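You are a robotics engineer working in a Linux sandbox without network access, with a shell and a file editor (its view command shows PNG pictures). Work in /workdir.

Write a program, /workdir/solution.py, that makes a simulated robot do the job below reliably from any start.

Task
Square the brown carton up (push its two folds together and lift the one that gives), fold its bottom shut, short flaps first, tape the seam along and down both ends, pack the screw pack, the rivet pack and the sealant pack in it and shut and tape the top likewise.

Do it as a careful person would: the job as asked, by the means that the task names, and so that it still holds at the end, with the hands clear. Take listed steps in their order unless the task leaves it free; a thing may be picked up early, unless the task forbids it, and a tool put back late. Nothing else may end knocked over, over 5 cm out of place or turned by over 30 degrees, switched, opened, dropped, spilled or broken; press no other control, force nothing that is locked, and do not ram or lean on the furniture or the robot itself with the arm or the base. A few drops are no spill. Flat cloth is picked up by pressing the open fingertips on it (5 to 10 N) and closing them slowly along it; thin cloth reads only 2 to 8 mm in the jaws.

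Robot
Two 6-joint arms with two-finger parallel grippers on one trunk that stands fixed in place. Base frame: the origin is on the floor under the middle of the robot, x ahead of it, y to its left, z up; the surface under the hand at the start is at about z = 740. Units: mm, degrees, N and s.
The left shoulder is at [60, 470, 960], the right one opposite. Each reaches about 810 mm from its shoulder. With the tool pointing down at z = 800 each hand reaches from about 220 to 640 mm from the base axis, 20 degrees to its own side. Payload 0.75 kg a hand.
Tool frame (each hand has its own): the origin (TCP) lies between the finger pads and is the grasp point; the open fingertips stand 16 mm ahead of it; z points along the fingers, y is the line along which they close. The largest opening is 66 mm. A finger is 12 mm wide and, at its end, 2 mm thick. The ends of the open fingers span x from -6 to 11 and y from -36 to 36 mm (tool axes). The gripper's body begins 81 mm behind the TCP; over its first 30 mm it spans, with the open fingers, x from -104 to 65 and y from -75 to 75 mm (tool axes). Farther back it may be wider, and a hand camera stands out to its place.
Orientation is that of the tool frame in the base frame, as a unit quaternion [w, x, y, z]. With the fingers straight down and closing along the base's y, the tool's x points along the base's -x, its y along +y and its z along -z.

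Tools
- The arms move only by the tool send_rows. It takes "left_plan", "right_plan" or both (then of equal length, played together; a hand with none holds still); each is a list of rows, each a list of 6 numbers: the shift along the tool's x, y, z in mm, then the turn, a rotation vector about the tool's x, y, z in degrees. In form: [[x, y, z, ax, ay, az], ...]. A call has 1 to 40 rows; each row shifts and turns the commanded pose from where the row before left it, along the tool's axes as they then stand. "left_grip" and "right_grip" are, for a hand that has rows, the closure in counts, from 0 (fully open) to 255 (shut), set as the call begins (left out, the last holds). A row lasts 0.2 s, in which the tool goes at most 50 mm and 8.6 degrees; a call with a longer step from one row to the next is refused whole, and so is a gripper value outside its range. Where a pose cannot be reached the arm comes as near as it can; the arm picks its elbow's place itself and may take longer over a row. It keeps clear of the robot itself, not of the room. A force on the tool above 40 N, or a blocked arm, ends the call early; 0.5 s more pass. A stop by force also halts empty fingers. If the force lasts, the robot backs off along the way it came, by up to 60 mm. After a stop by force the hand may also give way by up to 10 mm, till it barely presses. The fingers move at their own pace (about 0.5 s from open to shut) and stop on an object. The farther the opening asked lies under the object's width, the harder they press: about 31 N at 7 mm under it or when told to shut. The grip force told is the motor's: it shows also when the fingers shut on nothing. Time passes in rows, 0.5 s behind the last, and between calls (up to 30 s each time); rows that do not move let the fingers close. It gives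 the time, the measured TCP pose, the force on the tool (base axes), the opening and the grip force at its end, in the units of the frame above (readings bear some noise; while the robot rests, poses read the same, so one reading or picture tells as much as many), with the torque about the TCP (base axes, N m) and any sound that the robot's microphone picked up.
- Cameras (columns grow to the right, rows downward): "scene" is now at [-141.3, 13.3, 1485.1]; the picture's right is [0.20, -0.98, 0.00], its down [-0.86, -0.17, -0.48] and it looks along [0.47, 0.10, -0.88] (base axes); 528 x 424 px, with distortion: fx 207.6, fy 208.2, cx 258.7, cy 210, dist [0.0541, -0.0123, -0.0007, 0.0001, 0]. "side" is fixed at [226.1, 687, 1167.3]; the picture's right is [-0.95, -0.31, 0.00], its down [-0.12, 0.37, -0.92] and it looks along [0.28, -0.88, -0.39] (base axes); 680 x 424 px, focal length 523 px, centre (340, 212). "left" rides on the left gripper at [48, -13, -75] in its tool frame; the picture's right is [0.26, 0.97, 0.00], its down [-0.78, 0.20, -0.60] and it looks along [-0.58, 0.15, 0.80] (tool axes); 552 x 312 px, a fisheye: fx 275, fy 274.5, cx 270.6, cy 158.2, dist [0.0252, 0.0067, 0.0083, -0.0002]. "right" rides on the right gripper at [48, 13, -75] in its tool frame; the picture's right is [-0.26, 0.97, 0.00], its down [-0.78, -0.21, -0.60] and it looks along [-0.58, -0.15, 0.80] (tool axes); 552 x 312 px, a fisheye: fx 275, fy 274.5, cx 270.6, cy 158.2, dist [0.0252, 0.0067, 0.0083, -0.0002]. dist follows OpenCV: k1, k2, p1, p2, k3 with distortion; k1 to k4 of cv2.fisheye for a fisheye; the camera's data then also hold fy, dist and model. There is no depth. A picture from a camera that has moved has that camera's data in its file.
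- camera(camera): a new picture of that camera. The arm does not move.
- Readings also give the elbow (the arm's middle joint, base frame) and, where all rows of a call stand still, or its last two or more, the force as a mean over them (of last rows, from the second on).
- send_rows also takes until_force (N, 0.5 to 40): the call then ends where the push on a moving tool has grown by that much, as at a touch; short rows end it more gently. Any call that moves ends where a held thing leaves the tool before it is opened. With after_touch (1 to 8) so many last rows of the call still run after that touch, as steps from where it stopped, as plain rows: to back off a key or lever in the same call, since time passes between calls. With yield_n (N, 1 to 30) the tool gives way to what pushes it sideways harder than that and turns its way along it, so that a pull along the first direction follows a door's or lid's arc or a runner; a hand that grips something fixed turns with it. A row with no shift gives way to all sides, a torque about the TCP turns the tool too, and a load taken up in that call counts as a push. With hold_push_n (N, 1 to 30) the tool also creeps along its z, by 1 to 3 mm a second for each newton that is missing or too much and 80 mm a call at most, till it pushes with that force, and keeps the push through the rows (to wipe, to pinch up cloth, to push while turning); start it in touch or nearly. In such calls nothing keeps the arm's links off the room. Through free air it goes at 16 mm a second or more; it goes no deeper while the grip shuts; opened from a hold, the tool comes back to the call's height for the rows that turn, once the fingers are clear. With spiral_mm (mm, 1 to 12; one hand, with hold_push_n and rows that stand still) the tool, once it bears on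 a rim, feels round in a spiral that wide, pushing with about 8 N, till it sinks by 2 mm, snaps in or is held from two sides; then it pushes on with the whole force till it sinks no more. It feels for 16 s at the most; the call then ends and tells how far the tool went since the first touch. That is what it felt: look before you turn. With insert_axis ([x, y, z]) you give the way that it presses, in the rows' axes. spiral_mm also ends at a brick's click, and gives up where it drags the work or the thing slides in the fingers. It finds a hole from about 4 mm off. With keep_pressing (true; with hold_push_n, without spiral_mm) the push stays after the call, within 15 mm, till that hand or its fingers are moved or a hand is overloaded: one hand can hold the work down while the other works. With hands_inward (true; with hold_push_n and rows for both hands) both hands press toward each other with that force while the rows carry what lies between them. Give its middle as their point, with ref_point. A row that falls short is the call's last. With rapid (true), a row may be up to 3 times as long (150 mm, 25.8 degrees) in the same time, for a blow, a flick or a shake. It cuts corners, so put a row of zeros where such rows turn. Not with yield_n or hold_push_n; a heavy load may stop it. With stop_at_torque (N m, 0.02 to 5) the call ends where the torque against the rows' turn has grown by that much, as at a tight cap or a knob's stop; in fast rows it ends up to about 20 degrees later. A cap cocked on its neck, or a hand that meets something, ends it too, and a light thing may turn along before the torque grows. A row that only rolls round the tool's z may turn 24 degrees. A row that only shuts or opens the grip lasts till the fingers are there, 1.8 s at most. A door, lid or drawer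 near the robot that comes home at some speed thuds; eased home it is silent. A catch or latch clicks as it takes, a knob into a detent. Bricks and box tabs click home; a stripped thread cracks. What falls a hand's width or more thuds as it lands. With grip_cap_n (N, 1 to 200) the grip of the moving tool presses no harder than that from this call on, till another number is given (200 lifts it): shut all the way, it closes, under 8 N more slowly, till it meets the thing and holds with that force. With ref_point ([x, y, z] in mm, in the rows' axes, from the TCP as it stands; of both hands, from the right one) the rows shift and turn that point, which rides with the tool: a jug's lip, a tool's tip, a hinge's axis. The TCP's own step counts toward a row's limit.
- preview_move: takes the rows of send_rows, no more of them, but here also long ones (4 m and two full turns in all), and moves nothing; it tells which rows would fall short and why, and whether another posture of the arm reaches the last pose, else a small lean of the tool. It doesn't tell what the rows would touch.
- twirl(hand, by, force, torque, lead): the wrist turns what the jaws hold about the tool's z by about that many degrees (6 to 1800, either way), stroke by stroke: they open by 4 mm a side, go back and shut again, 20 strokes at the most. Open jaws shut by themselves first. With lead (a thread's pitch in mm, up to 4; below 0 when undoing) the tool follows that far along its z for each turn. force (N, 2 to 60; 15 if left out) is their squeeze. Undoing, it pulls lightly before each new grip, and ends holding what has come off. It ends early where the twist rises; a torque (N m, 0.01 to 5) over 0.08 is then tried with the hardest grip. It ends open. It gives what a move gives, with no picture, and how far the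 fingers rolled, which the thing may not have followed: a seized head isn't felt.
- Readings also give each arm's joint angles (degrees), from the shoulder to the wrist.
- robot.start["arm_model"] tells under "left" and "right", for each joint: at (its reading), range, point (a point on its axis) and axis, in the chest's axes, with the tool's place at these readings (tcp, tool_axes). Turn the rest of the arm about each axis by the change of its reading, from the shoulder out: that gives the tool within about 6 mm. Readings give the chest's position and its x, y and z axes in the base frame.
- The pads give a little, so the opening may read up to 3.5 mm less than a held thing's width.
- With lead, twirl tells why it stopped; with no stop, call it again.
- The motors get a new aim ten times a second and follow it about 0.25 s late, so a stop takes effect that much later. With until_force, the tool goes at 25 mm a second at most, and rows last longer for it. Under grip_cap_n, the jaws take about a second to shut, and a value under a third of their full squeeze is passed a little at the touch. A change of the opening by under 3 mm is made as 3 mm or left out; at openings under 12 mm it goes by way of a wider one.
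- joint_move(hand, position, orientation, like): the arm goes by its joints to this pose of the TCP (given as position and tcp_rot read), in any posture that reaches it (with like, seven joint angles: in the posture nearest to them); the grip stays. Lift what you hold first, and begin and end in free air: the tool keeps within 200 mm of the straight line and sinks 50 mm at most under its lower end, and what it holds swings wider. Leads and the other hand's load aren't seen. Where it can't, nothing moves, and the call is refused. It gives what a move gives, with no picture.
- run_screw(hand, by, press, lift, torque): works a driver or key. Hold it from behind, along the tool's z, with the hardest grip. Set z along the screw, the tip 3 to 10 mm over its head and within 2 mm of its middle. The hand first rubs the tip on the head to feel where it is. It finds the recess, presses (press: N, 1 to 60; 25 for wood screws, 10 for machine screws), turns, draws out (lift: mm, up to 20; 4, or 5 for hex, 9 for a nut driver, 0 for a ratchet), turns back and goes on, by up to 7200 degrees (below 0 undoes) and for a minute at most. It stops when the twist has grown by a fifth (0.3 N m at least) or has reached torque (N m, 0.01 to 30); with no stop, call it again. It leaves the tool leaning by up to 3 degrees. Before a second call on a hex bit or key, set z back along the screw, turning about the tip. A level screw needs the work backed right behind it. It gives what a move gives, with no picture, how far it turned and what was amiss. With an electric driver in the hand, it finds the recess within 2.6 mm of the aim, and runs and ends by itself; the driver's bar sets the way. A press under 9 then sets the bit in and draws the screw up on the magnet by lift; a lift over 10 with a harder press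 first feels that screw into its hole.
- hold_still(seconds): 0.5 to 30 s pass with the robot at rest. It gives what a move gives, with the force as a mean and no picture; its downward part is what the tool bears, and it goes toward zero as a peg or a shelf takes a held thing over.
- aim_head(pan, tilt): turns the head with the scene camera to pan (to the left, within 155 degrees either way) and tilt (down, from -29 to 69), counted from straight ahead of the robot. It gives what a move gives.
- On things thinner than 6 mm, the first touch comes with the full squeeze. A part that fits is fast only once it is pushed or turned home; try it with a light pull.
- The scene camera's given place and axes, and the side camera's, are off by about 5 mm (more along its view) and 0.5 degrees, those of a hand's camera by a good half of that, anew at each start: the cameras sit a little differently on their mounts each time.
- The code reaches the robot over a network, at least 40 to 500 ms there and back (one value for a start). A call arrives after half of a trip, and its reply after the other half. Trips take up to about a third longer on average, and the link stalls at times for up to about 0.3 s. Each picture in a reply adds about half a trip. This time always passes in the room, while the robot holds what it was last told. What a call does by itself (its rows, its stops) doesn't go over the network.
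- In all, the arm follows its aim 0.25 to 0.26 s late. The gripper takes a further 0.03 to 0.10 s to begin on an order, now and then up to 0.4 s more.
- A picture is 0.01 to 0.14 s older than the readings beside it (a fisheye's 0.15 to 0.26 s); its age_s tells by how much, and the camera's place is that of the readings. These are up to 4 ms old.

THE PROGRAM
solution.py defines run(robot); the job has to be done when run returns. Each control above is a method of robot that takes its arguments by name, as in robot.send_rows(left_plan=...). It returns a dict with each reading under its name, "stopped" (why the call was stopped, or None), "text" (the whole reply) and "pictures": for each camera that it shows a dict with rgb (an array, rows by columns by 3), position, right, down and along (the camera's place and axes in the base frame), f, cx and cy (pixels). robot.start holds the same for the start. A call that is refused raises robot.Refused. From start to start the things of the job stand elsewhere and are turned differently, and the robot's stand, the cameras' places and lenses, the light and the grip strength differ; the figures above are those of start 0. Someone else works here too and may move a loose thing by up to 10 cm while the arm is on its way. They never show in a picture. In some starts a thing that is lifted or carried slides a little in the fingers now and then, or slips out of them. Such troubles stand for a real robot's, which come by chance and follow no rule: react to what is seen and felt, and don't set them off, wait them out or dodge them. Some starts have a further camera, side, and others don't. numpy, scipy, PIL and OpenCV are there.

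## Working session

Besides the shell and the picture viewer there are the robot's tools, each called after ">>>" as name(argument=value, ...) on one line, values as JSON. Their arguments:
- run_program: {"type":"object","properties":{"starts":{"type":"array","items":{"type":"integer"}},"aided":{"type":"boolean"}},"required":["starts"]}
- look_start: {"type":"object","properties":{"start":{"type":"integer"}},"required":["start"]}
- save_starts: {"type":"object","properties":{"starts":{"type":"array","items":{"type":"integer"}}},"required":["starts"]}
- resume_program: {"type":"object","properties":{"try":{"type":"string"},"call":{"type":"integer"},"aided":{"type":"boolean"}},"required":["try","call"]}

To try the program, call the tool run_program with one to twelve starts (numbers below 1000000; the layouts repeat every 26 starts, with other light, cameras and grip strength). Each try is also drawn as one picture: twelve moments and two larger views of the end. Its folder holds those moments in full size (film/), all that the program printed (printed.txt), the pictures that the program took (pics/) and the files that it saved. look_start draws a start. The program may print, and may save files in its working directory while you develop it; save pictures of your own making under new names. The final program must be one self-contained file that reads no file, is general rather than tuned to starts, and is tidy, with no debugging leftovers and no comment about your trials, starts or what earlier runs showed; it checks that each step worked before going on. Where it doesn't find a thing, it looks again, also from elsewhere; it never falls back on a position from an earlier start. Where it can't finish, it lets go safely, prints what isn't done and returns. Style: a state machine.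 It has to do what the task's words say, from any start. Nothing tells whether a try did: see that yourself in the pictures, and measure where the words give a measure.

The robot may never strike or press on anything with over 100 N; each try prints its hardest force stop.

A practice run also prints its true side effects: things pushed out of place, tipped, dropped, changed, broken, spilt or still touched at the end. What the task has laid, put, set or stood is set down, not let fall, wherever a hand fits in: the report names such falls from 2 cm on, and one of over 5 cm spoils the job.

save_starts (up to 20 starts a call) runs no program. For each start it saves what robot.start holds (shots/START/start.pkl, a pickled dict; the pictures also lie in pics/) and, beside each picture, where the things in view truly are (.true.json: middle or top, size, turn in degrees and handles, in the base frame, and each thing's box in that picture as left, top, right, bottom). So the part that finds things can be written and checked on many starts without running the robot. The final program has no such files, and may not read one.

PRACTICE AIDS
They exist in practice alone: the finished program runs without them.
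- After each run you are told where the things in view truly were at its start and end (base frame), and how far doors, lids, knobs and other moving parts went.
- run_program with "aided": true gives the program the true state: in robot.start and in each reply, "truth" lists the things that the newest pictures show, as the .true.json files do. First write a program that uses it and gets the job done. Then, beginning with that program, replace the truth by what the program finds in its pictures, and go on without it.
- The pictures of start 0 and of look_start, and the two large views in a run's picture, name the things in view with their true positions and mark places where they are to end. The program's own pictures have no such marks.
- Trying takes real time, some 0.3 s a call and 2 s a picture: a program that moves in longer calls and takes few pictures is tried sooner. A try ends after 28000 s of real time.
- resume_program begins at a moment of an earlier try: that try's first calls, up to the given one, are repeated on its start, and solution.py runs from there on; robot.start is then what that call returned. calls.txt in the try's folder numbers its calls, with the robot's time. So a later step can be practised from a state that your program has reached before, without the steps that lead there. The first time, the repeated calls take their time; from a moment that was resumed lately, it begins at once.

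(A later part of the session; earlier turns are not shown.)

```bash
cd /workdir && cat src/job.py | sed -n 420,600p; cat src/shapes.py
```

```text
            if below < 12:
                return self.tape_seam
            stuck = stuck or "rip" in arms.heard or slack < 3 or x < AT_WALL - 9
            x, z = (x, z + min(below - 7, 13)) if stuck else (x - 3.5, z)
        raise Trouble("the roller does not get up the wall")

    def tape_seam(self):
        """Rolls over the edge and along the seam; once the tape holds the flaps, the left hand moves aside and holds the carton."""
        arms, top, r = self.arms, self.carton.top(), ROLLER_RADIUS

        def roll_on(*way):
            """Where the roller bears on the flaps, the hand's height tells how far the gun has slid along its handle."""
            self.roll(*way)
            self.seat[1] += arms.off("right")[2]

        roll_on(6, (AT_WALL + 2, -10, -42), (AT_WALL + 4, 10, -32), (AT_WALL - 8, r + 14, -15), (108, r + 10, -5), (108, r, 0), (108, r, 0, (0, -11)))
        roll_on(6, (108, r, 0, (0, -8)), (20, r, 5, (-2, -8)), (20, r, 5, (0, -10)))
        straddle = arms.aim("left"); peek(self, 'side')
        arms.go(grip=dict(left=30), left=[straddle, straddle + 40 * Z, arms.posture("left", on_far_corner(top, 28))])
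        arms.go(6, left=[on_far_corner(top), on_far_corner(top, force=27)])
        roll_on(12, (20, r, 5, (0, -8)), (-112, r, 20, (0, -8)))
        check("rip" in arms.heard, "no tape has come off the roll")
        return self.tape_left_end

    def tape_left_end(self):
        """Presses the roller on the wall until tape is heard to come off the roll, and then rolls it down.

        The hand follows the gun's twist, or else the roller would sink before the tape sticks."""
        arms, top = self.arms, self.carton.top()
        self.roll(6, (-116, ROLLER_RADIUS, 25), (-AT_WALL, 15, 45), (-AT_WALL - 8, 2, 62), (-AT_WALL - 10, -14, 70), (-AT_WALL, -14, 70))
        rolled, twist, shift = 0, 0, 2
        while shift < 27 and rolled < 60 and roller_height(top, arms.at("right"), self.seat, self.twist()) > -45:
            arms.steer("right", rolling(top, self.seat, twist, shift - AT_WALL, -14 - rolled, 70, (3, 0)))
            log("      roller", ints([roller_height(top, arms.at("right"), self.seat, self.twist()), self.twist(), twist, shift]))
            ripping = "rip" in arms.heard
            if rolled and "snap" in arms.heard:
                break
            if rolled or ripping or twist > 12:
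                rolled, twist = rolled + 9, twist + (0 if rolled and ripping else 2)
            elif self.twist() > twist - 1:
                twist += 2
            else:
                shift += 3
        peek(self, 'side')
        self.roll(6, (-AT_WALL - 14, -50, 62))
        arms.go(left=[on_far_corner(top), *[on_far_corner(top, up) + top.R @ (x, y, 0) for x, y, up in ((0, 0, 18), (-105, 52, 18), (-305, 52, 53))], PARK])
        self.roll(15, (-185, -35, 30), (-205, -30, 15))
        self.roll(25, (-190, 60, 10), (120, 80, 0))
        return self.return_gun

    def return_gun(self):
        self.put_gun_down()
        return self.retrieve_gun if self.gun_astray() else self.check_seam

    def put_gun_down(self):
        """A gun that has slid far along its handle would fall when turned level; it is laid down nose first, not yet in its place."""
        arms = self.arms
        arms.go(25, 6, right=arms.posture("right", propping_gun(90, 0, 200), LEVEL))
        along = self.see_seat()[1]
        if along > 35:
            way = [laying_gun(75, along) + 30 * Z, *[laying_gun(angle, along) for angle in range(75, -1, -15)]]
        else:
            way = [holding_gun(self.gun_home, *np.clip(self.seat, -20, (20, 35, 20))) + up * Z for up in (240, 2)]
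        arms.go(25, 6, right=arms.posture("right", way[0]))
        arms.go(10, right=way[1:]); peek(self, 'side')
        arms.go(grip=dict(right=44), wait=2)
        self.held = None
        arms.go(right=[way[-1] + 120 * Z, PARK])

    def gun_astray(self):
        off = self.gun_home.inv() @ self.see_gun()
        return np.linalg.norm(off.p) > 35 or np.linalg.norm(rotvec(off.R)) > 20

    def retrieve_gun(self):
        """A gun that has gone astray is drawn within reach, rolled on to its plate and carried to its place."""
        gun = self.things[GUN]
        if self.arms.solve("right", holding_gun(gun_on_bench(gun, 0)) + 220 * Z, PARK) is None:
            top = gun @ (37, 9, 0) + (52 if roll_of(gun) % 180 else 26) * Z
            self.slide([top + way * unit((SHOULDER["right"] - top) * (1, 1, 0)) for way in (0, 55, 110)])
        elif roll_of(gun):
            self.roll_gun(gun)
        else:
            self.fetch_gun()
            self.put_gun_down()
        return self.retrieve_gun if self.gun_astray() else self.recover

    def roll_gun(self, gun):
        """Takes the gun to its own place and there rolls it, till it tips over on to its next side."""
        arms, roll = self.arms, roll_of(gun)
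        end = Pose(R=turn(Z, 180 * (roll == 90)))
        grasp = holding_gun(Pose(), 0, 20).about(GUN_HANDLE, X, -roll) @ end
        angles = np.linspace(roll, 0.4 * roll if roll % 180 else -100, 5)
        way = [gun_on_bench(self.gun_home @ end @ Pose(R=turn(Z, 180)), angle) @ grasp + 3 * Z for angle in angles]
        self.take(GUN, "right", Pose(grasp.p, gun.R.T @ gun_on_bench(gun, roll).R @ grasp.R), 160, 56)
        arms.go(25, right=arms.posture("right", way[0] + 160 * Z))
        arms.go(12, 5, right=way); peek(self, 'scene')
        arms.go(grip=dict(right=50), wait=2)
        self.held = None
        arms.go(20, right=[way[-1].back(50), way[-1].back(50) + 130 * Z, PARK])

    def check_seam(self):
        """The tape has to hold the flaps down, and to reach down both ends."""
        held_down = self.recognise([(dict(upper=DOWN), True), (dict(upper=SPRUNG), False)], 60, (-6, 0, 6))
        self.tapings += 1
        if not all(map(self.see_tape, HANDS)):
            if self.tapings < 3 or not held_down:
                return self.shut_again
            print(f"Not done: tape is not seen down both ends of the {'top' if self.seams else 'bottom'} seam")
        self.see_carton(upper=DOWN, corner=90)
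        self.seams, self.tapings = self.seams + 1, 0
        return self.tip_over if self.unpacked else None

    def roll_over(self, y, z, roll, then):
        """Takes the carton by its end walls at y, z and gives it a quarter turn toward the robot, after which it is as `then`."""
        arms, carton = self.arms, self.carton
        corners = carton.place.inv() @ np.concatenate([panel.corners() for panel in carton.panels()]) - (0, y, z)
        height = lambda angle: -(corners @ turn(X, angle)[2]).min()
        begin, end = carton.place @ Pose((0, y, 0)), WORK_PLACE @ Pose((0, -40, 0))

        def hold(step, *stages):
            arms.go(step, 4, **{h: [on_end_wall(begin.toward(end, angle / 90), h, 0, height(angle) + up, roll + angle, gap, force)
                                    for angle, up, gap, force in stages] for h in HANDS})

        arms.go(grip={h: OPEN for h in HANDS}, **{h: arms.posture(h, on_end_wall(begin, h, 0, z + 40, roll, 70), WRIST_UP) for h in HANDS})
        arms.settle(*HANDS)
        hold(20, (0, 0, 40, 0), (0, 0, 10, 0))
        hold(3, (0, 0, 0, 0), (0, 0, 0, 14))
        hold(10, *[(angle, 14, 0, 14) for angle in range(0, 91, 15)], (90, 0, 0, 14))
        hold(12, (90, 0, 0, 0), (90, 5, 35, 0), (90, 40, 70, 0))
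        self.carton = then
        self.see_carton(place=end @ Pose((0, z + BENCH - carton.pose().p[2], 0)))

    def tip_over(self):
        self.roll_over(45, 146, -45, self.carton.but(lying=1))
        return self.set_upright

    def set_upright(self):
        self.roll_over(22, 129, -90, self.carton.but(lying=0, upper=UP, lower=90))
        self.park(*HANDS)
        return self.pack

    def pack(self):
        """Puts the next pack in. The hand nearly fills the carton, so it leans, and sets the pack down on one edge."""
        name = self.unpacked[0]
        self.see_packs(self.unpacked)
        pack, place = self.things[name], self.centred().place
        body, slot = hand_points(2 * PACKS[name][1] + 12), Pose((*SLOTS[name], 2 * BOARD))

        def inside(pitch, lean, roll):
            return on_pack(slot, pitch, 0, roll).about(slot @ (0, -np.sign(lean) * PACKS[name][1], 0), X, lean)

        def room(way):
            points = inside(*way) @ body
            gaps = (END - 12, SIDE) - np.abs(points[points[:, 2] < 2 * RIM + FLAP + 25, :2]).max(0)
            return gaps.min() + gaps.sum() / 10

        ways = [way for way in itertools.product(range(-36, 37, 4), range(-20, 21, 4), (0, 180))
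                if all(self.arms.solve("right", place @ inside(*way) + up * Z, PARK, margin=12) is not None for up in (0, 215))]
        pitch, lean, roll = way = max(ways, key=room)
        log(name, way, room(way))
        _, pose = self.easiest([(abs(lean) + (pose := on_pack(pack @ Pose(R=turn(Z, end)), pitch, lean, roll)).R[1, 0], "right", pose)
                                for lean in LEANS for end in (0, 180)], self.others(name), 70)
        self.take(name, "right", pack.inv() @ pose, 70)
        self.arms.go(30, right=Pose((150, -200, TABLE + 200), pose.R))
        self.put("right", self.see_carton().place @ inside(*way), 215)
        return self.check_contents

    def check_contents(self):
        inside = self.see_contents()
        self.unpacked = [name for name in PACKS if name not in inside]
        return self.pack if self.unpacked else self.fold_top
# ---------------------------------------------------------------- shapes of things

BENCH, TABLE = 740.0, 833.0             # heights of the work bench and of the robot's own table
BOARD, FLAP = 3.6, 86.0
END, SIDE, RIM = 121.8, 86.8, 46.8      # from the carton's middle to its end walls, long walls and short flaps' creases
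LEFT, RIGHT, NEAR, FAR = range(4)
PACKS = {"screw pack": vec(50, 26, 20), "rivet pack": vec(35, 24, 18), "sealant pack": vec(67.5, 20, 17)}
GUN = "tape gun"
CORNERS = np.array(list(itertools.product((-1, 1), repeat=3)), float)
GUN_RESTS = [Pose(height * Z, turn(Y, -pitch) @ turn(X, roll)) for roll, pitch, height in ((0, 0, 29), (90, 7, 47), (180, 4, 27), (-90, 21, 49))]


def on_bench(x, y, yaw):
    return Pose((x, y, BENCH), turn(Z, yaw))


def yaw_of(pose):
    return heading(pose.R[:, 0])


class Block:
    """A box, given by the pose of its middle and its half sizes."""

    def __init__(self, pose, half):
        self.pose, self.half = pose, np.asarray(half, float)

    def corners(self):
        return self.pose @ (CORNERS * self.half)

    def footprint(self):
        """Points all over its middle plane."""
        x, y = np.meshgrid(*(np.linspace(-h, h, 2 + int(h / 10)) for h in self.half[:2]))
        return self.pose @ np.stack([x.ravel(), y.ravel(), 0 * x.ravel()], 1)

    def distance(self, points):
        d = np.abs((points - self.pose.p) @ self.pose.R) - self.half
        return (np.linalg.norm(np.maximum(d, 0), axis=-1) + np.minimum(d.max(-1), 0)).min()


ROBOT_TABLE = Block(Pose((-300, 0, TABLE - 100)), (500, 900, 100))


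def clearance(points, blocks):
    return min((block.distance(points) for block in blocks), default=np.inf)


def pack_block(name, pose):
    return Block(pose + PACKS[name][2] * Z, PACKS[name])


def roll_of(gun):
    """The turn about its handle, in whole quarters, by which the gun lies otherwise than on its side plate."""
    return wrap(90 * round(heading(gun.R[2, :0:-1]) / 90))


def gun_on_bench(place, roll):
    """The gun with its handle level, rolled by an angle."""
    corners = np.concatenate([block.corners() for block in gun_blocks(Pose(R=turn(X, roll)))])
    return Pose((*place.p[:2], BENCH - corners[:, 2].min()), turn(Z, yaw_of(place)) @ turn(X, roll))


def flat_block(pose):
    return Block(pose @ Pose((86, 0, 10)), (208, 137, 10))


def gun_blocks(pose):
    return [Block(pose @ Pose(middle), half) for middle, half in
            (((37, 9, 0), (50, 52, 29)), ((-85, -18, 0), (70, 12, 29)), ((115, -35, 0), (40, 30, 29)))]


@functools.cache
def hand_points(opening):
    """Points on the surface of a gripper, in its tool frame."""
    g = opening / 2
    parts = [[(16, -2, 10, s * g, s * (g + 2)), (-21, -14, 17, s * (g + 4), s * (g + 16)), (-72, -24, 26, s * (g + 8), s * (g + 36))]
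             for s in (-1, 1)]
    parts += [[(-77, -30, 30, -62, 62), (-98, -32, 32, -62, 62)], [(-70, 36, 62, -24, 24), (-95, 36, 65, -24, 24)],
              [(-96, -104, -65, -21, 21), (-136, -110, -36, -21, 21)], [(-98, -36, 22, -25, 25), (-160, -28, 28, -28, 28), (-220, -28, 28, -28, 28)]]
    slices = [np.add(a, f * np.subtract(b, a)) for part in parts for a, b in zip(part, part[1:]) for f in np.linspace(0, 1, 4)]
    return np.array([(x, y, z) for z, x0, x1, y0, y1 in slices for x in np.linspace(x0, x1, 3) for y in np.linspace(y0, y1, 2 + int(abs(y1 - y0) / 40))])


def arm_balls(hand, q, opening):
    """Centres and radii of balls that cover an arm."""
    elbow, wrist, tool = arm_points(hand, q)
    links = [*np.linspace(SHOULDER[hand] - 110 * Z, SHOULDER[hand], 4), *np.linspace(SHOULDER[hand], elbow, 10), *np.linspace(elbow, wrist, 10), tool.back(150).p]
    return [(p, 50) for p in links] + [(p, 14) for p in tool @ hand_points(round(opening))]


class Carton:
    """The opened carton. Its frame lies amid the walls: x along the long ones, y across them, z toward the `upper` flaps.

    `corner` is the angle between the near and the left wall. Flaps are listed left, right, near, far; 90 is shut."""

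    def __init__(self, place, lying=0, corner=90.0, upper=(0, 0, 0, 0), lower=0.0):
        self.place, self.lying, self.corner, self.upper, self.lower = place, lying, corner, np.array(upper, float), lower

    def but(self, **changes):
        return Carton(**{**vars(self), **changes})

    def pose(self):
        if self.lying:
            return self.place @ Pose((0, 0, BOARD + (SIDE - BOARD / 2) * sind(self.corner)), turn(X, 90))
        return self.place + (RIM + BOARD + max(FLAP * cosd(self.lower), BOARD / 2)) * Z

    def top(self):
        return self.pose() + RIM * Z

    def across(self):
        return vec(cosd(self.corner), sind(self.corner), 0)

    def panels(self):
        """The four walls, each followed by its upper and its lower flap."""
        pose, across, panels = self.pose(), self.across(), []
        for k, (middle, along) in enumerate(((-120 * X, across), (120 * X, -across), (-85 * across, -X), (85 * across, X))):
            out, length, crease = np.cross(Z, along), (85, 120)[k // 2], RIM + BOARD * (k // 2)
            wall = pose @ Pose(middle + out * BOARD / 2, np.column_stack([along, out, Z]))
            panels.append(Block(wall, (length + BOARD / 2, BOARD / 2, crease)))
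            for s, angle in ((1, self.upper[k]), (-1, self.lower)):
                flap = wall @ Pose((0, 0, s * crease), turn(X, s * angle)) @ Pose((0, 0, s * FLAP / 2))
                panels.append(Block(flap, (length - 3, BOARD / 2, FLAP / 2)))
        return panels
```

```bash
cd /workdir && cat src/senses.py src/fit.py
```

```text
# ---------------------------------------------------------------- knowing where things are

GAZE = dict(pan=-20, tilt=50)
BENCH_MIDDLE = on_bench(450, -200, 0)
FAR_CORNER = vec(294, 137, 8)                       # in the flat carton's frame
GUN_PLACES = [(460, y) for y in (-700, -420, -120)]
PACK_AREAS = [*[(on_bench(x, y, 0), 110) for y in (60, 250, -130, -320) for x in (550, 380)], (Pose((60, 0, TABLE)), 130)]


def in_clear_view(pixels):
    """Which pixels of a hand camera's picture lie beside the fingers."""
    u, v = pixels[..., 0], pixels[..., 1]
    return (np.abs(u - 275) < 265) & (v > 8) & (v < 304) & ((v < 80) | (np.abs(u - 272) < 60 + 0.2 * v))


def facing(hand, eye, target, roll, nod):
    """Tool pose from which the hand's camera, at `eye`, sees a target some degrees above the middle of its picture."""
    tool = Pose(eye, axes(target - eye, x=turn(Z, roll) @ X)) @ MOUNT[hand].inv()
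    return tool.about(eye, tool.R[:, 1], -nod)


class Senses:
    def __init__(self, robot):
        self.robot = robot
        self.arms = Arms(robot)
        self.mount, self.scene_error, self.calibrated = dict(MOUNT), np.zeros(6), False
        self.flat, self.carton, self.seat, self.things = None, None, None, {}

    def look(self, camera):
        if camera != "scene":
            self.arms.read(self.robot.hold_still(seconds=0.5))
        arms, view = self.arms, View(self.robot.camera(camera=camera)["pictures"][camera])
        if camera == "scene":
            view.pose = nudge(view.pose, self.scene_error)
            view.hide(ball for h in HANDS for ball in arm_balls(h, arms.joints(h), arms.width[h]))
        else:
            view.pose = arms.at(camera) @ self.mount[camera]
            view.hidden[:] = ~in_clear_view(np.dstack(np.indices(view.hidden.shape)[::-1]))
        return view

    def park(self, *hands):
        self.arms.go(42, **{h: PARK for h in hands})
        self.arms.settle(*hands)

    def look_from(self, hand, eye, target):
        """A picture from a parked hand, which takes its camera as near to `eye` as it can and goes back."""
        for short, nod in itertools.product(range(0, 700, 30), (12, 0)):
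            tools = [facing(hand, eye + short * unit((SHOULDER[hand] - eye) * (1, 1, 0)), target, roll, nod) for roll in range(0, 360, 10)]
            options = [q for tool in tools if (q := self.arms.solve(hand, tool, PARK, margin=8)) is not None and q[4] > 15]
            if options:
                self.arms.go(42, grip={hand: OPEN}, **{hand: min(options, key=lambda q: np.abs(q - PARK).sum())})
                view = self.look(hand)
                self.park(hand)
                return view
        return self.look(hand)

    def views(self, place):
        """Pictures of a place, for as long as more are asked for: from the head, with the head turned to it, and from the hands."""
        yield self.look("scene")
        self.robot.aim_head(pan=heading(place.p + 140 * X), tilt=58)
        view = self.look("scene")
        self.robot.aim_head(**GAZE)
        yield view
        for hand in HANDS:
            if self.arms.parked(hand):
                yield self.look_from(hand, vec(*place.p[:2], 1090), place.p)

    def see_flat(self):
        for view in self.views(BENCH_MIDDLE):
            self.flat = search_flat(view)
            if self.flat:
                return self.flat
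        raise Trouble("the flat carton is not to be seen")

    def see_cloth(self):
        """Whether cloth, which is more strongly coloured than card, lies against the flat carton's far corner."""
        view = self.look("scene")
        brown = lambda points: np.median(sample(view.brown, view.project(self.flat @ points)))
        return brown(FAR_CORNER + [(-14, 15, 0), (8, 15, 0), (14, -7, 0)]) > 1.5 * brown(FLAT_TOP.points)

    def see_packs(self, names):
        """Finds packs, wherever they lie within reach."""
        for name in names:
            for view in self.views(self.things.get(name, PACK_AREAS[0][0])):
                found = [find_thing(view, name, *area, range(-90, 90, 12)) for area in PACK_AREAS]
                fits = [share - spill(view, name, pose) - ramp(pose.p[0], 660, 740) for pose, share in found]
                if max(fits) > 0.55:
                    self.things[name] = found[np.argmax(fits)][0]
                    break
            else:
                raise Trouble(f"the {name} is not to be seen")

    def see_gun(self):
        """Finds the gun. If it does not lie on its plate, the hand takes a second look to tell how it does."""
        for view in self.views(self.things.get(GUN, on_bench(*GUN_PLACES[0], 0))):
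            gun, like = find_gun([view], GUN_PLACES, 200, GUN_RESTS[:1])
            if like < 0.43:
                gun, like = find_gun([view], GUN_PLACES, 200, GUN_RESTS[1:])
                if like > 0.15:
                    handle = gun @ (-75, -18, 0)
                    gun, like = find_gun([self.look_from("right", vec(*handle[:2], 1090), handle), view], [handle], 150, GUN_RESTS)
            log("      gun", ints([*gun.p[:2], yaw_of(gun), roll_of(gun), 100 * like]))
            if like > 0.42:
                self.things[GUN] = gun
                return gun
        raise Trouble("the tape gun is not to be seen")

    def see_closely(self, name, hand):
        """The pose of a thing that has to lie still under the hand that is about to take it."""
        view, last = self.look(hand), self.things[name]
        pose, share = max((find_thing(view, name, last, reach, range(-12, 13, 6)) for reach in (0, 40)), key=lambda found: found[1])
        check(share > 0.38 and np.linalg.norm(pose.p - last.p) < 25, f"the {name} is no longer where it was")
        return pose

    def see_seat(self):
        """How the gun sits in the right hand: its droop, and how far it has slid along and across its handle."""
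        view, tool = self.look("right"), self.arms.at("right")
        red = ramp(view.red - view.yellow, 0.08, 0.25) * ramp(view.light, 0.15, 0.25)

        def covered(seat):
            gun = tool @ Pose(seat[3] * Y, turn(Z, seat[4])) @ holding_gun(Pose(), *seat[:3]).inv()
            return red[silhouette(view, coloured_parts(GUN, gun)) > 0]

        def misfit(seat):
            return (0.45 - covered(seat)).sum() + 60 * np.minimum((seat[1:] / (8, 5, 3, 3)) ** 2, (9, 99, 99, 99)).sum()

        seat = min((vec(droop, along, 0, 0, 0) for droop in range(-40, 66, 4) for along in range(0, 105, 8)), key=misfit)
        seat = minimize(misfit, seat, method="Nelder-Mead", options=dict(initial_simplex=seat + 4 * np.eye(6, 5), xatol=0.1, fatol=3)).x
        log("      seat", seat, covered(seat).mean())
        if covered(seat).mean() < 0.6:
            raise Trouble("the tape gun is not in the hand")
        self.seat = seat[:3]
        return self.seat

    def see_carton(self, corners=(0,), **expected):
        """Finds the carton, which has to have the shape that is expected of it."""
        guess = self.carton.but(**expected)
        for view in self.views(guess.place):
            for reach, yaws in ((40, (-4, 0, 4)), (130, range(-24, 25, 6))):
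                carton, share = find_carton(view, guess, reach, yaws, corners)
                if share > 0.62 and abs(carton.corner - guess.corner) < max(corners) + 12:
                    self.carton = carton
                    return carton
        raise Trouble("the carton is not as it should be")

    def see_contents(self):
        """The packs that lie in the open carton."""
        place = self.see_carton().place
        view = self.look_from("right", place.p + 340 * Z, place.p)
        inside = lambda image: view.ground_map(image.astype(np.float32) * (1 - view.hidden), place + 38 * Z, (116, 80), 2)
        white = (np.abs(view.brown) < 0.25) & (view.light > 1.4 * np.median(inside(view.light)))
        colours = {"screw pack": view.brown < -0.15, "rivet pack": view.yellow - 1.5 * view.red > 0.35, "sealant pack": white}
        log("      contents", *[int(4 * inside(c).sum()) for c in colours.values()])
        return [name for name, colour in colours.items() if inside(colour).sum() > 0.48 * PACKS[name][0] * PACKS[name][1]]

    def see_tape(self, hand):
        """Whether tape runs from the middle of the seam and down the end wall on a hand's side: it is browner than card, or it glares."""
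        top, s = self.carton.top(), OWN_SIDE[hand]
        view = self.look_from(hand, top @ (s * 240, 0, 100), top @ (s * 105, 0, -15))

        def gain(image, places):
            pixels = view.project(top @ [[(s * x, y, z) for y in range(-75, 76, 5)] for x, z in places])
            values, card = sample(image, pixels), (sample(view.brown, pixels) > 0.11) & (np.abs(np.arange(-75, 76, 5)) > 40)
            return np.median(values[:, 11:20], axis=1) / np.median(np.r_[1, values[card]])

        seam, wall = [(x, 2 * BOARD) for x in (5, 35, 70, 100)], [(END + 2, z) for z in (-10, -20, -30)]
        log("      tape", ints(100 * gain(view.brown, seam)), ints(100 * gain(view.light, seam)), ints(100 * gain(view.brown, wall)))
        return np.maximum(gain(view.brown, seam), gain(view.light, seam)).min() > 1.08 and gain(view.brown, wall).min() > 1.25

    def recognise(self, shapes, reach, yaws):
        """Of (changes, meaning) finds the changes to the carton that explain its picture best, and tells their meaning."""
        for view in self.views(self.carton.place):
            found = [(*find_carton(view, self.carton.but(**changes), reach, yaws, (-6, 6)), meaning) for changes, meaning in shapes]
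            carton, share, meaning = max(found, key=lambda entry: support(view, entry[0]) * (1 + entry[1]))
            log("      recognise", *[f"{str(getattr(m, '__name__', m))[:8]}:{support(view, c):.0f}/{s:.2f}" for c, s, m in found])
            if share > 0.62:
                self.carton = carton
                return meaning
        raise Trouble("the carton cannot be made out")

    def viewpoints(self, hand):
        """Joint angles from which a hand's camera sees the flat carton, each as unlike the ones before as can be."""
        view, middle = View(self.robot.start["pictures"][hand]), self.flat @ FLAT_MIDDLE
        found, random = [], np.random.default_rng(0)
        for *eye, roll, nod in random.uniform((220, -560, 1020, 0, 4), (520, 160, 1180, 360, 18), (1500, 5)):
            tool = facing(hand, vec(*eye), middle, roll, nod)
            q = self.arms.solve(hand, tool, PARK, margin=12)
            if q is None or q[4] < 25 or abs(q[3]) > 70 or abs(q[5]) > 120 or tool.p[0] > 520:
                continue
            view.pose = tool @ MOUNT[hand]
            seen = in_clear_view(view.project(self.flat @ FLAT_TOP.points)).mean()
            found.append((np.linalg.norm(middle - eye) / 600 - seen, q))
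        found, chosen = [q for _, q in sorted(found, key=lambda f: f[0])[:60]], []
        while found and len(chosen) < 9:
            chosen.append(max(found, key=lambda q: min((np.abs((q - c) * (2, 1, 1, 1, 1, 0.5)).sum() for c in chosen), default=0)))
        return sorted(chosen[:6], key=lambda q: q[5]) + chosen[6:]

    def calibrate(self):
        """Learns the arms' and cameras' errors from pictures of the flat carton, which has to lie still meanwhile."""
        flat = self.see_flat()
        fit = Calibration(self.look("scene"), flat)
        for hand in HANDS:
            for q in self.viewpoints(hand):
                self.arms.move(step=45, **{hand: q})
                fit.add(hand, self.arms.joints(hand), self.look(hand))
                if fit.count(hand) == 6:
                    break
            self.park(hand)
        fit.solve()
        log(fit.zero, fit.flat.p)
        if np.linalg.norm(self.see_flat().p - flat.p) > 8 or min(map(fit.count, HANDS)) < 3:
            raise Trouble("the pictures of the flat carton do not agree")
        self.arms.zero, self.mount, self.scene_error, self.calibrated = fit.zero, fit.mount, fit.scene_error, True
# ---------------------------------------------------------------- fitting solid things to pictures

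def silhouette(view, solids):
    """How many of some convex solids, each given by its corners, cover each pixel; two at the most."""
    blank = np.zeros(view.light.shape, np.uint8)
    hulls = [cv2.convexHull((16 * view.project(corners)).astype(np.int32)) for corners in solids]
    return np.minimum(sum(cv2.fillConvexPoly(blank.copy(), hull, 1, shift=4) for hull in hulls), 2)


class Fit:
    """Fits a thing to the pixels of its colour. `solids` gives its convex parts for the numbers x, y, yaw and maybe more."""

    def __init__(self, view, colour, solids):
        self.view, self.colour, self.solids = view, colour.astype(np.float32), solids

    def slide(self, numbers, reach):
        """The best place within some millimetres for the silhouette as it is, and its score."""
        view, solids = self.view, self.solids(*numbers)
        cover, middle = silhouette(view, solids), np.concatenate(solids).mean(0)
        around = cv2.distanceTransform((cover == 0).astype(np.uint8), cv2.DIST_L2, 3) < 20 * view.scale(middle)
        (u, v, w, h), r = cv2.boundingRect(around.astype(np.uint8)), int(reach * view.scale(middle))
        if not w:
            return 0.0, numbers
        evidence = np.pad((self.colour - 0.4) * (1 - view.hidden), r)[v:v + h + 2 * r, u:u + w + 2 * r]
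        pattern = np.where(cover > 0, cover, -1.5 * around)[v:v + h, u:u + w].astype(np.float32)
        _, score, _, corner = cv2.minMaxLoc(cv2.matchTemplate(evidence, pattern, cv2.TM_CCORR))
        shift = view.at_height(view.project(middle) + corner - r, middle[2]) - middle
        return score, np.r_[numbers[:2] + shift[:2], numbers[2:]]

    def search(self, guesses, reach):
        rough = sorted((self.slide(vec(*guess), reach) for guess in guesses), key=lambda found: -found[0])
        return max((self.slide(numbers, 15) for _, numbers in rough[:20]), key=lambda found: found[0])[1]

    def rim(self, numbers):
        """Unhidden points of the silhouette's rim, as weights of the solids' corners, with their pixels and outward normals."""
        view, solids = self.view, self.solids(*numbers)
        corners, first, weights, normals = np.concatenate(solids), 0, [], []
        pixels, one = view.project(corners), np.eye(len(corners))
        for solid in solids:
            hull = first + cv2.convexHull(pixels[first:first + len(solid)].astype(np.float32), returnPoints=False).ravel()
            for a, b in zip(hull, np.roll(hull, -1)):
                du, dv = pixels[b] - pixels[a]
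                count = int(np.hypot(du, dv) / 2.5)
                weights += [one[a] + (k + 0.5) / count * (one[b] - one[a]) for k in range(count)]
                normals += [unit((dv, -du)) for _ in range(count)]
            first += len(solid)
        weights, normals = np.array(weights), np.array(normals)
        pixels = view.project(weights @ corners)
        covered = sample(silhouette(view, solids), pixels + (1.5 + 3 * view.scale(corners[0])) * normals) > 0
        free = ~covered & (sample(view.hidden, pixels + 2 * normals, 1) + sample(view.hidden, pixels - 2 * normals, 1) < 0.5)
        return weights[free], pixels[free], normals[free]

    def refine(self, numbers, spread):
        """The numbers with which the rim lies on the colour's border, and the share of the rim that then does."""
        view, start, share = self.view, numbers, 0.0
        near = 1 + view.scale(self.solids(*numbers)[0][0])
        for reach in near * vec(5, 3, 2, 2):
            weights, pixels, normals = self.rim(numbers)
            if len(pixels) < 10:
                return numbers, 0.0
            scan = Scan(pixels, normals, reach)
            at_border = ramp(np.maximum(scan(self.colour, -2), scan(self.colour, -3.5)) - scan(self.colour, 2.5), 0.1, 0.5)
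            step = np.linalg.norm(scan(view.hues, 0.75) - scan(view.hues, -0.75), axis=2)
            i, found, normals = scan.best(np.sqrt(step) * at_border * (scan(view.hidden, 2) < 0.5), 0.25)
            errors = lambda n: ((view.project(weights[i] @ np.concatenate(self.solids(*n))) - found) * normals).sum(1)
            numbers = least_squares(lambda n: np.r_[errors(n) * 3 / reach, (n - start) / spread], numbers, loss="cauchy", x_scale=spread, max_nfev=8).x
            share = (np.abs(errors(numbers)) < near).sum() / len(pixels)
        return numbers, share


def colour_of(name, view, place):
    """How much each pixel has the colour of a pack or of the gun's red parts, judged against what lies around a place."""
    def around(image, percent):
        return np.percentile(np.r_[0, (values := view.ground_map(image * (1 - view.hidden), place, (160, 160), 5))[values != 0]], percent)

    if name == GUN:
        return view.scarlet
    if name == "rivet pack":
        return ramp(view.yellow - 1.5 * view.red, 0.15, 0.5) * ramp(view.red, -0.05, 0.05)
    if name == "screw pack":
        return ramp(around(view.brown, 50) - view.brown, 0.12, 0.35) * ramp(view.light, 0.15, 0.3)
    white = view.light * (np.abs(view.brown) < 0.22)
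    dim, bright = around(white, (50, 98))
    return ramp(white, 0.8 * dim + 0.2 * bright, 0.45 * dim + 0.55 * bright + 1e-3)


def disc(radius, z):
    """Points round the axis of the gun's roll."""
    return [(36.5 + radius * cosd(a), 9.7 + radius * sind(a), z) for a in range(0, 360, 15)]


def coloured_parts(name, pose):
    if name == GUN:
        handle = np.concatenate([CORNERS * half for half in ((64, 11.5, 11.4), (64, 7.5, 15.4))]) + (-86.7, -18, 0)
        return [pose @ handle, pose @ disc(37, 24.5)]
    corners = pack_block(name, pose).corners()
    return [corners, corners[1::2]]


def find_thing(view, name, guess, reach, yaws):
    """Pose of a pack or the gun near a guess, lying as in that, and how well it fits. A fallen gun hides much of its own outline."""
    level, fallen = lambda x, y, yaw: Pose((x, y, guess.p[2]), turn(Z, yaw - yaw_of(guess)) @ guess.R), roll_of(guess)
    fit = Fit(view, colour_of(name, view, guess), lambda *numbers: coloured_parts(name, level(*numbers))[:1 if fallen else 2])
    numbers = vec(*guess.p[:2], yaw_of(guess))
    for far in (reach, 20) if reach else ():
        numbers = fit.search([(*numbers[:2], yaw_of(guess) + yaw) for yaw in yaws], far)
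    if fallen:
        best = minimize(lambda n: -likeness(view, level(*n)), numbers, method="Nelder-Mead",
                        options=dict(initial_simplex=numbers + (12, 12, 5) * np.eye(4, 3), xatol=1, fatol=0.01))
        return level(*best.x), -best.fun
    numbers, share = fit.refine(numbers, vec(20, 20, 10))
    return level(*numbers), share


def likeness(view, gun):
    """How well the red and the brown of a picture agree with those of the gun, its parts painted from the farthest on."""
    eye, (handle, hub) = gun.inv() @ view.pose.p, coloured_parts(GUN, gun)
    plate = gun @ [(x, y, -28) for x, y in ((-36, -31), (-36, 22), (68, 25), (145, -47), (137, -56))]
    parts = [(plate, 1), (gun @ disc(37, -24.5), 2), (gun @ (disc(52, -24) + disc(52, 24)), 3), (hub, 2)][::1 if eye[2] > 0 else -1]
    parts.insert(0 if eye[0] > -20 or eye[2] < -20 else 4, (handle, 2))
    painted = np.zeros(view.light.shape, np.uint8)
    for corners, colour in parts:
        painted[silhouette(view, [corners]) > 0] = colour
    side = 1 + int(80 * view.scale(gun.p))
    near = (cv2.dilate(painted, np.ones((side, side))) > 0) & (view.hidden < 0.5)
    red, is_red, is_tape = view.scarlet[near], painted[near] == 2, painted[near] == 3
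    tape = ramp(view.brown[near], 0.3, 0.42) * ramp((view.yellow - 1.1 * view.red)[near], -0.04, 0.04)
    return red[is_red].sum() / (np.maximum(red, is_red).sum() + 5) * (0.5 + 0.5 * tape[is_tape].sum() / (is_tape.sum() + 5))


def find_gun(views, places, reach, rests):
    """The gun's pose near one of some places in the first of some pictures, lying in one of the given ways, and its likeness in all."""
    guns = [find_thing(views[0], GUN, on_bench(*place[:2], yaw) @ rest, reach, range(-90, 90, 12))[0]
            for place, rest, yaw in itertools.product(places, rests, (0, 180))]
    return max(((gun, np.mean([likeness(view, gun) for view in views])) for gun in guns), key=lambda found: found[1])


def spill(view, name, pose):
    """How far a thing's colour goes on around it, as it does where a part of something larger has been mistaken for it."""
    away = cv2.distanceTransform((silhouette(view, coloured_parts(name, pose)) == 0).astype(np.uint8), cv2.DIST_L2, 3)
    return np.r_[0, colour_of(name, view, pose)[(away > 1.5) & (away < 25 * view.scale(pose.p))]].mean()


def find_carton(view, guess, reach, yaws=(0,), corners=(0,)):
    """The carton near a guess, with its flaps as in that, and how well it fits."""
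    shape = lambda x, y, yaw, corner=guess.corner: guess.but(place=on_bench(x, y, yaw), corner=corner)
    fit = Fit(view, view.card_in_glare, lambda *numbers: [panel.corners() for panel in shape(*numbers).panels()])
    count = 3 + (len(corners) > 1)
    numbers = fit.search([(*guess.place.p[:2], yaw_of(guess.place) + yaw, guess.corner + corner)[:count] for yaw in yaws for corner in corners], reach)
    numbers, share = fit.refine(numbers, vec(20, 20, 8, 10)[:count])
    return shape(*numbers), share


def support(view, carton):
    """By how many pixels of a carton's silhouette those that look like cardboard outnumber the others."""
    covered = silhouette(view, [panel.corners() for panel in carton.panels()]) > 0
    return ((2 * view.card_in_glare - 1) * (1 - view.hidden))[covered].sum()
```

```bash
cd /workdir && cat exp/gun.py exp/guntest.py exp/snag.py exp/aid.py
```

```text
import sys; sys.path.insert(0,'/workdir/exp')
from aid import *
RESTS4=[Pose(29*Z),Pose(47*Z,turn(Y,-6.6)@turn(X,90)),Pose(29*Z,turn(X,180)),Pose(49*Z,turn(Y,-21)@turn(X,-90))]
def true_gun(t):
    c=vec(*t['centre']); h=vec(*t['handles'][0]); span=t['foot_top_z'][1]-t['foot_top_z'][0]
    yaw=heading(c-h); yaw=yaw+wrap(t['yaw']-yaw,90)
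    k=(3 if span>195 else 1) if 45<t['tilt']<135 else 2*(t['tilt']>90)
    return on_bench(*(c-3*X)[:2],yaw)@GUN_RESTS[k]
def truly(j,pics=True):
    peek(j,'scene'); t=j.robot.seen['red tape gun']; g=j.things[GUN]=true_gun(t); log('TRUE',t['centre'],t['yaw'],t['tilt'],t['foot_top_z'],t['handles'],'roll',round(roll_of(g)))
    if pics: j.look_from('right',vec(*g.p[:2],1090),g.p)
    return g
def blind(j):
    def closely(j,n,h): j.look(h); return j.things[n]
    Job.see_closely=closely
def topple(j,s):
    "pushes a standing gun over, s=+1 toward its hub"
    g=j.things[GUN]; d=s*g.R[:,2]; p=g@(37,9,0); p[2]=BENCH+88; a=j.arms
    at=lambda x,z=0:on_flat(p+x*d+z*Z,heading(p-SHOULDER['right']))
    a.go(42,grip=dict(right=SHUT),right=a.posture('right',at(-60,90))); a.go(12,right=[at(-60),at(30),at(30,90)]); j.park('right')
def drop(j,k):
    a=j.arms; j.take(GUN,'right',holding_gun(Pose()),220,44); j.seat=np.zeros(3)
    P=lambda *s:a.posture('right',propping_gun(*s),LEVEL)
    if k==1: a.go(25,6,right=P(45,40,70))
    if k>=2: j.seat_gun()
    if k>=3:
        T=rolling(j.carton.top(),j.seat,0,AT_WALL+60,20,-30); a.go(25,4,right=a.aim('right').toward(T,[0.35,0.7,1][k-3]))
    a.move(grip=dict(right=a.width['right']+9),wait=3); a.move(grip=dict(right=OPEN),wait=3); j.held=None
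    a.withdraw('right',40,1100); j.park('right')
def right(j):
    for k in range(4):
        g=truly(j)
        if abs(roll_of(g))<45 or g.p[2]<700: break
        play(j,'right_gun','right_gun')
def wrong(j,a0,a1,e):
    arms=j.arms; end=Pose(R=turn(Z,e)); grasp=holding_gun(Pose(),0,17).about(GUN_HANDLE,X,-a0)@end
    way=[gun_on_bench(j.gun_home@end@Pose(R=turn(Z,180)),a)@grasp+3*Z for a in np.linspace(a0,a1,5)]
    j.take(GUN,'right',grasp,160,56); arms.go(25,right=arms.posture('right',way[0]+160*Z)); arms.go(12,5,right=way)
    arms.go(grip=dict(right=50),wait=2); j.held=None; arms.go(20,right=[way[-1].back(50),way[-1].back(50)+130*Z,PARK])
def retrieve(j):
    for k in range(6):
        try:
            if not j.gun_astray(): log('HOME'); return True
            j.retrieve_gun()
        except Trouble as e: log('!!',e); j.let_go()
import sys,time; sys.path.insert(0,'/workdir/exp')
from restate import *
from gun import true_gun
AREAS=[(460,-700),(460,-420),(460,-120)]
def show(v,places,reach,tag,t=None):
    t0=time.time(); R=[find_gun(v if isinstance(v,list) else [v],places,reach,[r]) for r in GUN_RESTS]; g,l=max(R,key=lambda r:r[1])
    print(tag,'ACBD'[np.argmax([r[1] for r in R])],np.round([r[1] for r in R],2).tolist(),ints([*g.p[:2],yaw_of(g)]),'true' if t else '',*([round(roll_of(t)),ints([*t.p[:2],yaw_of(t)])] if t else []),f'{time.time()-t0:.1f}s'); return g
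if __name__=='__main__':
  for f in sys.argv[1:]:
    v,d=load(f); t=d['truth'].get('red tape gun'); t=t and true_gun(t)
    show(v,*((AREAS,200) if d['cam']=='scene' else ([v.pose.p],150)),f[5:8]+f[-15:-4],t)
import sys; sys.path.insert(0,'/workdir/exp')
from aid import *
def slide(j,shift,step=10):
    arms=j.arms; flat=j.see_flat(); shift=flat.R@shift; shares=np.linspace(0,1,2)
    way=[flat@(75,0,14)+s*shift for s in shares]; yaws=heading(way[1]-SHOULDER['right'])+0*shares
    arms.go(42, grip=dict(right=SHUT), right=arms.posture("right", on_flat(way[0] + 55 * Z, yaws[0])))
    arms.go(8, right=[on_flat(way[0], yaws[0], -force * Z) for force in (0, 4, 8)])
    way = np.array(way) + np.clip(arms.at("right") @ FINGERTIP - way[0], -8, 8) * Z
    slide = [on_flat(b, yaw, 3 * unit(b - a) - 7 * Z) for a, b, yaw in zip(way, way[1:], yaws[1:])]
    arms.go(step, right=[on_flat(way[0], yaws[0], -5 * Z), *slide, on_flat(way[-1], yaws[-1], -5 * Z), on_flat(way[-1] + 20 * Z, yaws[-1])])
    arms.go(42, right=[on_flat(way[-1] + 75 * Z, yaws[-1]), PARK])
def look(j): j.look_from('right',vec(500,-470,980),vec(660,-520,740))
def sweep(j,first,force=8,out=(20,25),length=110):
    arms=j.arms; flat=j.see_flat()
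    def at(hand,point,force=0): return on_flat(point,heading(point-SHOULDER[hand]),-force*Z,hand)
    hold=flat@(-98,-108,10); cloth=flat@(294+out[0],137+out[1],4); away=unit(first@(294,137,0)-flat@(294,137,0))
    arms.go(42,grip={h:SHUT for h in HANDS},left=arms.posture('left',at('left',hold+55*Z)),right=arms.posture('right',at('right',cloth+70*Z)))
    arms.go(8,left=[at('left',hold),at('left',hold,14)],right=[at('right',cloth),at('right',cloth,force)]); peek(j,'right')
    end=cloth+length*away
    arms.go(8,right=[at('right',cloth,force).pushing(4*away),at('right',end,force).pushing(4*away)]); peek(j,'right')
    arms.go(20,left=at('left',hold+60*Z),right=[at('right',end),at('right',end+75*Z)])
    j.park(*HANDS)
# truth-backed seeing and a runner with checkpoints
from geo import *
import dev, traceback
def fake(j): return j.robot.r.__class__.__name__=='Fake'
def truth_carton(S,old=None,off=-3*X):
    t=S['brown carton']; f=vec(*t['centre'])+off
    th=next((S[k]['now'] for k in('left wall','right wall') if k in S),180-S['back wall']['now'] if 'back wall' in S else 90)
    ang=lambda names:[S[n+' flap']['now'] if n+' flap' in S else (old.upper[k] if old else 0) for k,n in enumerate(names)]
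    if t['tilt']<20: return Carton(on_bench(*f[:2],t['yaw'])@Pose((85*cosd(th),0,0)),1,th,old.upper if old else [0]*4)
    yaw=wrap(t['yaw']+80,180)-80; P=on_bench(*f[:2],yaw); half=vec(85*cosd(th),85*sind(th)+1.8,0)
    if abs(wrap(t['yaw']-yaw))<90 and f[2]>830: return Carton(P@Pose(half),0,th,ang(['left bottom','right bottom','front bottom','back bottom']),0)
    return Carton(P@Pose(half*(1,-1,1)),0,180-th,ang(['left top','right top','back top','front top']),90)
def offset(j): return getattr(j,'off',-3*X)
_fc=dev.find_carton; _ft=dev.find_thing; SHARES=[]
def _w(f):
    def g(*a,**k): r=f(*a,**k); SHARES.append(round(r[1],2)); return r
    return g
dev.find_carton=_w(_fc); dev.find_thing=_w(_ft)
def shares(): o=' '.join(map(str,SHARES)); SHARES.clear(); return o
_see_carton=Job.see_carton
def see_carton(j,*a,**k):
    c=j.carton.but(**k)
    if fake(j): j.carton=c; return c
    try: n=_see_carton(j,*a,**k)
    finally: tell(j)
    d=c.place.inv()@n.place; o=f'      carton {ints(n.place.p[:2])} y{yaw_of(n.place):.0f} c{n.corner:.0f} moved {ints([*d.p[:2],yaw_of(d)])} fit {shares()}'
    if 'brown carton' in j.robot.seen:
        T=truth_carton(j.robot.seen,c,offset(j)); e=T.place.inv()@n.place; o+=f' err {ints([*e.p[:2],yaw_of(e),n.corner-T.corner])}'
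    log(o); return n
Job.see_carton=see_carton
def report(j,n):
    t=j.robot.seen.get(n if n!=GUN else 'red tape gun'); P=j.things[n]
    return f' {n[:3]} {ints([*P.p,yaw_of(P)])}'+(f' err {ints([*(P.p-t["centre"]-offset(j))[:2],wrap(yaw_of(P)-t["yaw"]-90*(n!=GUN),180)])}' if t else '')
_see=Job.see_packs
def see(j,names):
    if fake(j):
        for n in names: j.things.setdefault(n,Pose(RESTS[list(PACKS).index(n)]))
        return
    try: _see(j,names)
    finally: log('     ',*[report(j,n) for n in names if n in j.things],'fit',shares())
Job.see_packs=see
_see_gun=Job.see_gun
def see_gun(j):
    if fake(j): return j.things.setdefault(GUN,on_bench(443,-568,16)+29*Z)
    try: return _see_gun(j)
    finally: shares(); tell(j)
Job.see_gun=see_gun
_closely=Job.see_closely
def see_closely(j,n,h):
    if fake(j): return j.things[n]
    P=j.things[n]
    try: r=j.things[n]=_closely(j,n,h)
    finally: log('      close',report(j,n),'moved',ints((j.things[n].p-P.p)[:2]),'fit',shares()); j.things[n]=P
    return r
Job.see_closely=see_closely
_see_flat=Job.see_flat
def see_flat(j):
    if fake(j): j.flat=FLAT_PLACE if hasattr(j,'_f') else j.flat; j._f=1; return j.flat
    r=_see_flat(j); tell(j); return r
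Job.see_flat=see_flat
def resettle(j): j.arms.unsettled=set(HANDS); j.arms.friction={h:FRICTION for h in HANDS}; j.park(*HANDS)
def play(j,first,last=None,most=2):
    s=getattr(j,first); N=[]
    while s:
        n=s.__name__; N.append(n)
        if N.count(n)>(most if n in('recover','shut_again') else 9): log('!! gave up'); j.give_up(); break
        log('--',n)
        try: s=s()
        except Exception as e:
            log('  ',*[l.strip().split('line ')[-1] for l in traceback.format_exc().split('\n') if 'src/' in l][:4]); log('!!',traceback.format_exc().split('\n')[-2]); fake(j) and print('!! FAILED',traceback.format_exc()[-300:]); peek(j,'scene','side')
            if fake(j) or not isinstance(e,(Trouble,j.robot.Refused)): break
            s=j.recover
        mark(j,'after '+n)
        if n==last: break
    if not s: log('!! DONE')
PANEL=[s+p for s in 'LRNF' for p in ('wall','up','low')]
def near(hand,T,w,carton,lim=8,skip=()):
    o=[]; B=carton.panels()
    for n,c in hand_parts(hand,w).items():
        p=T@cloud(c,9)
        o+=[f'{n}/{k}:{d:.0f}' for k,b in zip(PANEL,B) if (d:=b.distance(p))<lim and f'{n[:3]}/{k}' not in skip]
    return ' '.join(o)
_take=Job.take
def take(j,*a,**k):
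    if fake(j): j.robot.r.least=20
    r=_take(j,*a,**k)
    if fake(j): j.robot.r.least=3
    return r
Job.take=take
def inspect(j):
    "close pictures of both end walls"
    T=j.carton.pose()
    for h in HANDS:
        s=OWN_SIDE[h]
        j.arms.go(42,grip={h:OPEN},**{h:aim_cam(j,h,T@(s*260,0,110),T@(s*110,0,20),nod=10)}); j.robot.camera(camera=h)
        j.arms.go(42,**{h:PARK})

_seat=Job.see_seat
def see_seat(j):
    if fake(j): j.seat=np.zeros(3); return j.seat
    r=_seat(j); t=j.robot.seen.get('red tape gun')
    if t: ax=j.arms.at('right').R.T@(vec(*t['centre'])-t['handles'][0]); log(f"      true droop {np.degrees(np.arctan2(ax[2],ax[0])):.0f}")
    return r
Job.see_seat=see_seat

dev.inspect=inspect
_rec=Job.recognise
def recognise(j,shapes,*a):
    if fake(j): return shapes[0][1]
    try: return _rec(j,shapes,*a)
    finally: shares(); tell(j)
Job.recognise=recognise
def among(robot,*cases):
    "resumes the case (run, call, first[, last]) whose time fits"
    def clock(c): return next(float(l.split()[1]) for l in open(glob.glob(f'/workdir/runs/{c[0]}*/calls.txt')[0]) if l.split()[0]==str(c[1]))
    c=cases[0] if robot.__class__.__name__=='Fake' else min(cases,key=lambda c:abs(clock(c)-robot.start['clock']))
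    log('case',c); j=begin(robot,c[:2]); play(j,*c[2:]); return j
_tape=Job.see_tape
Job.see_tape=lambda j,h: _tape(j,h) or fake(j)
_contents=Job.see_contents
def see_contents(j):
    r=_contents(j); return [n for n in PACKS if n not in j.unpacked[1:]] if fake(j) else r
Job.see_contents=see_contents
```

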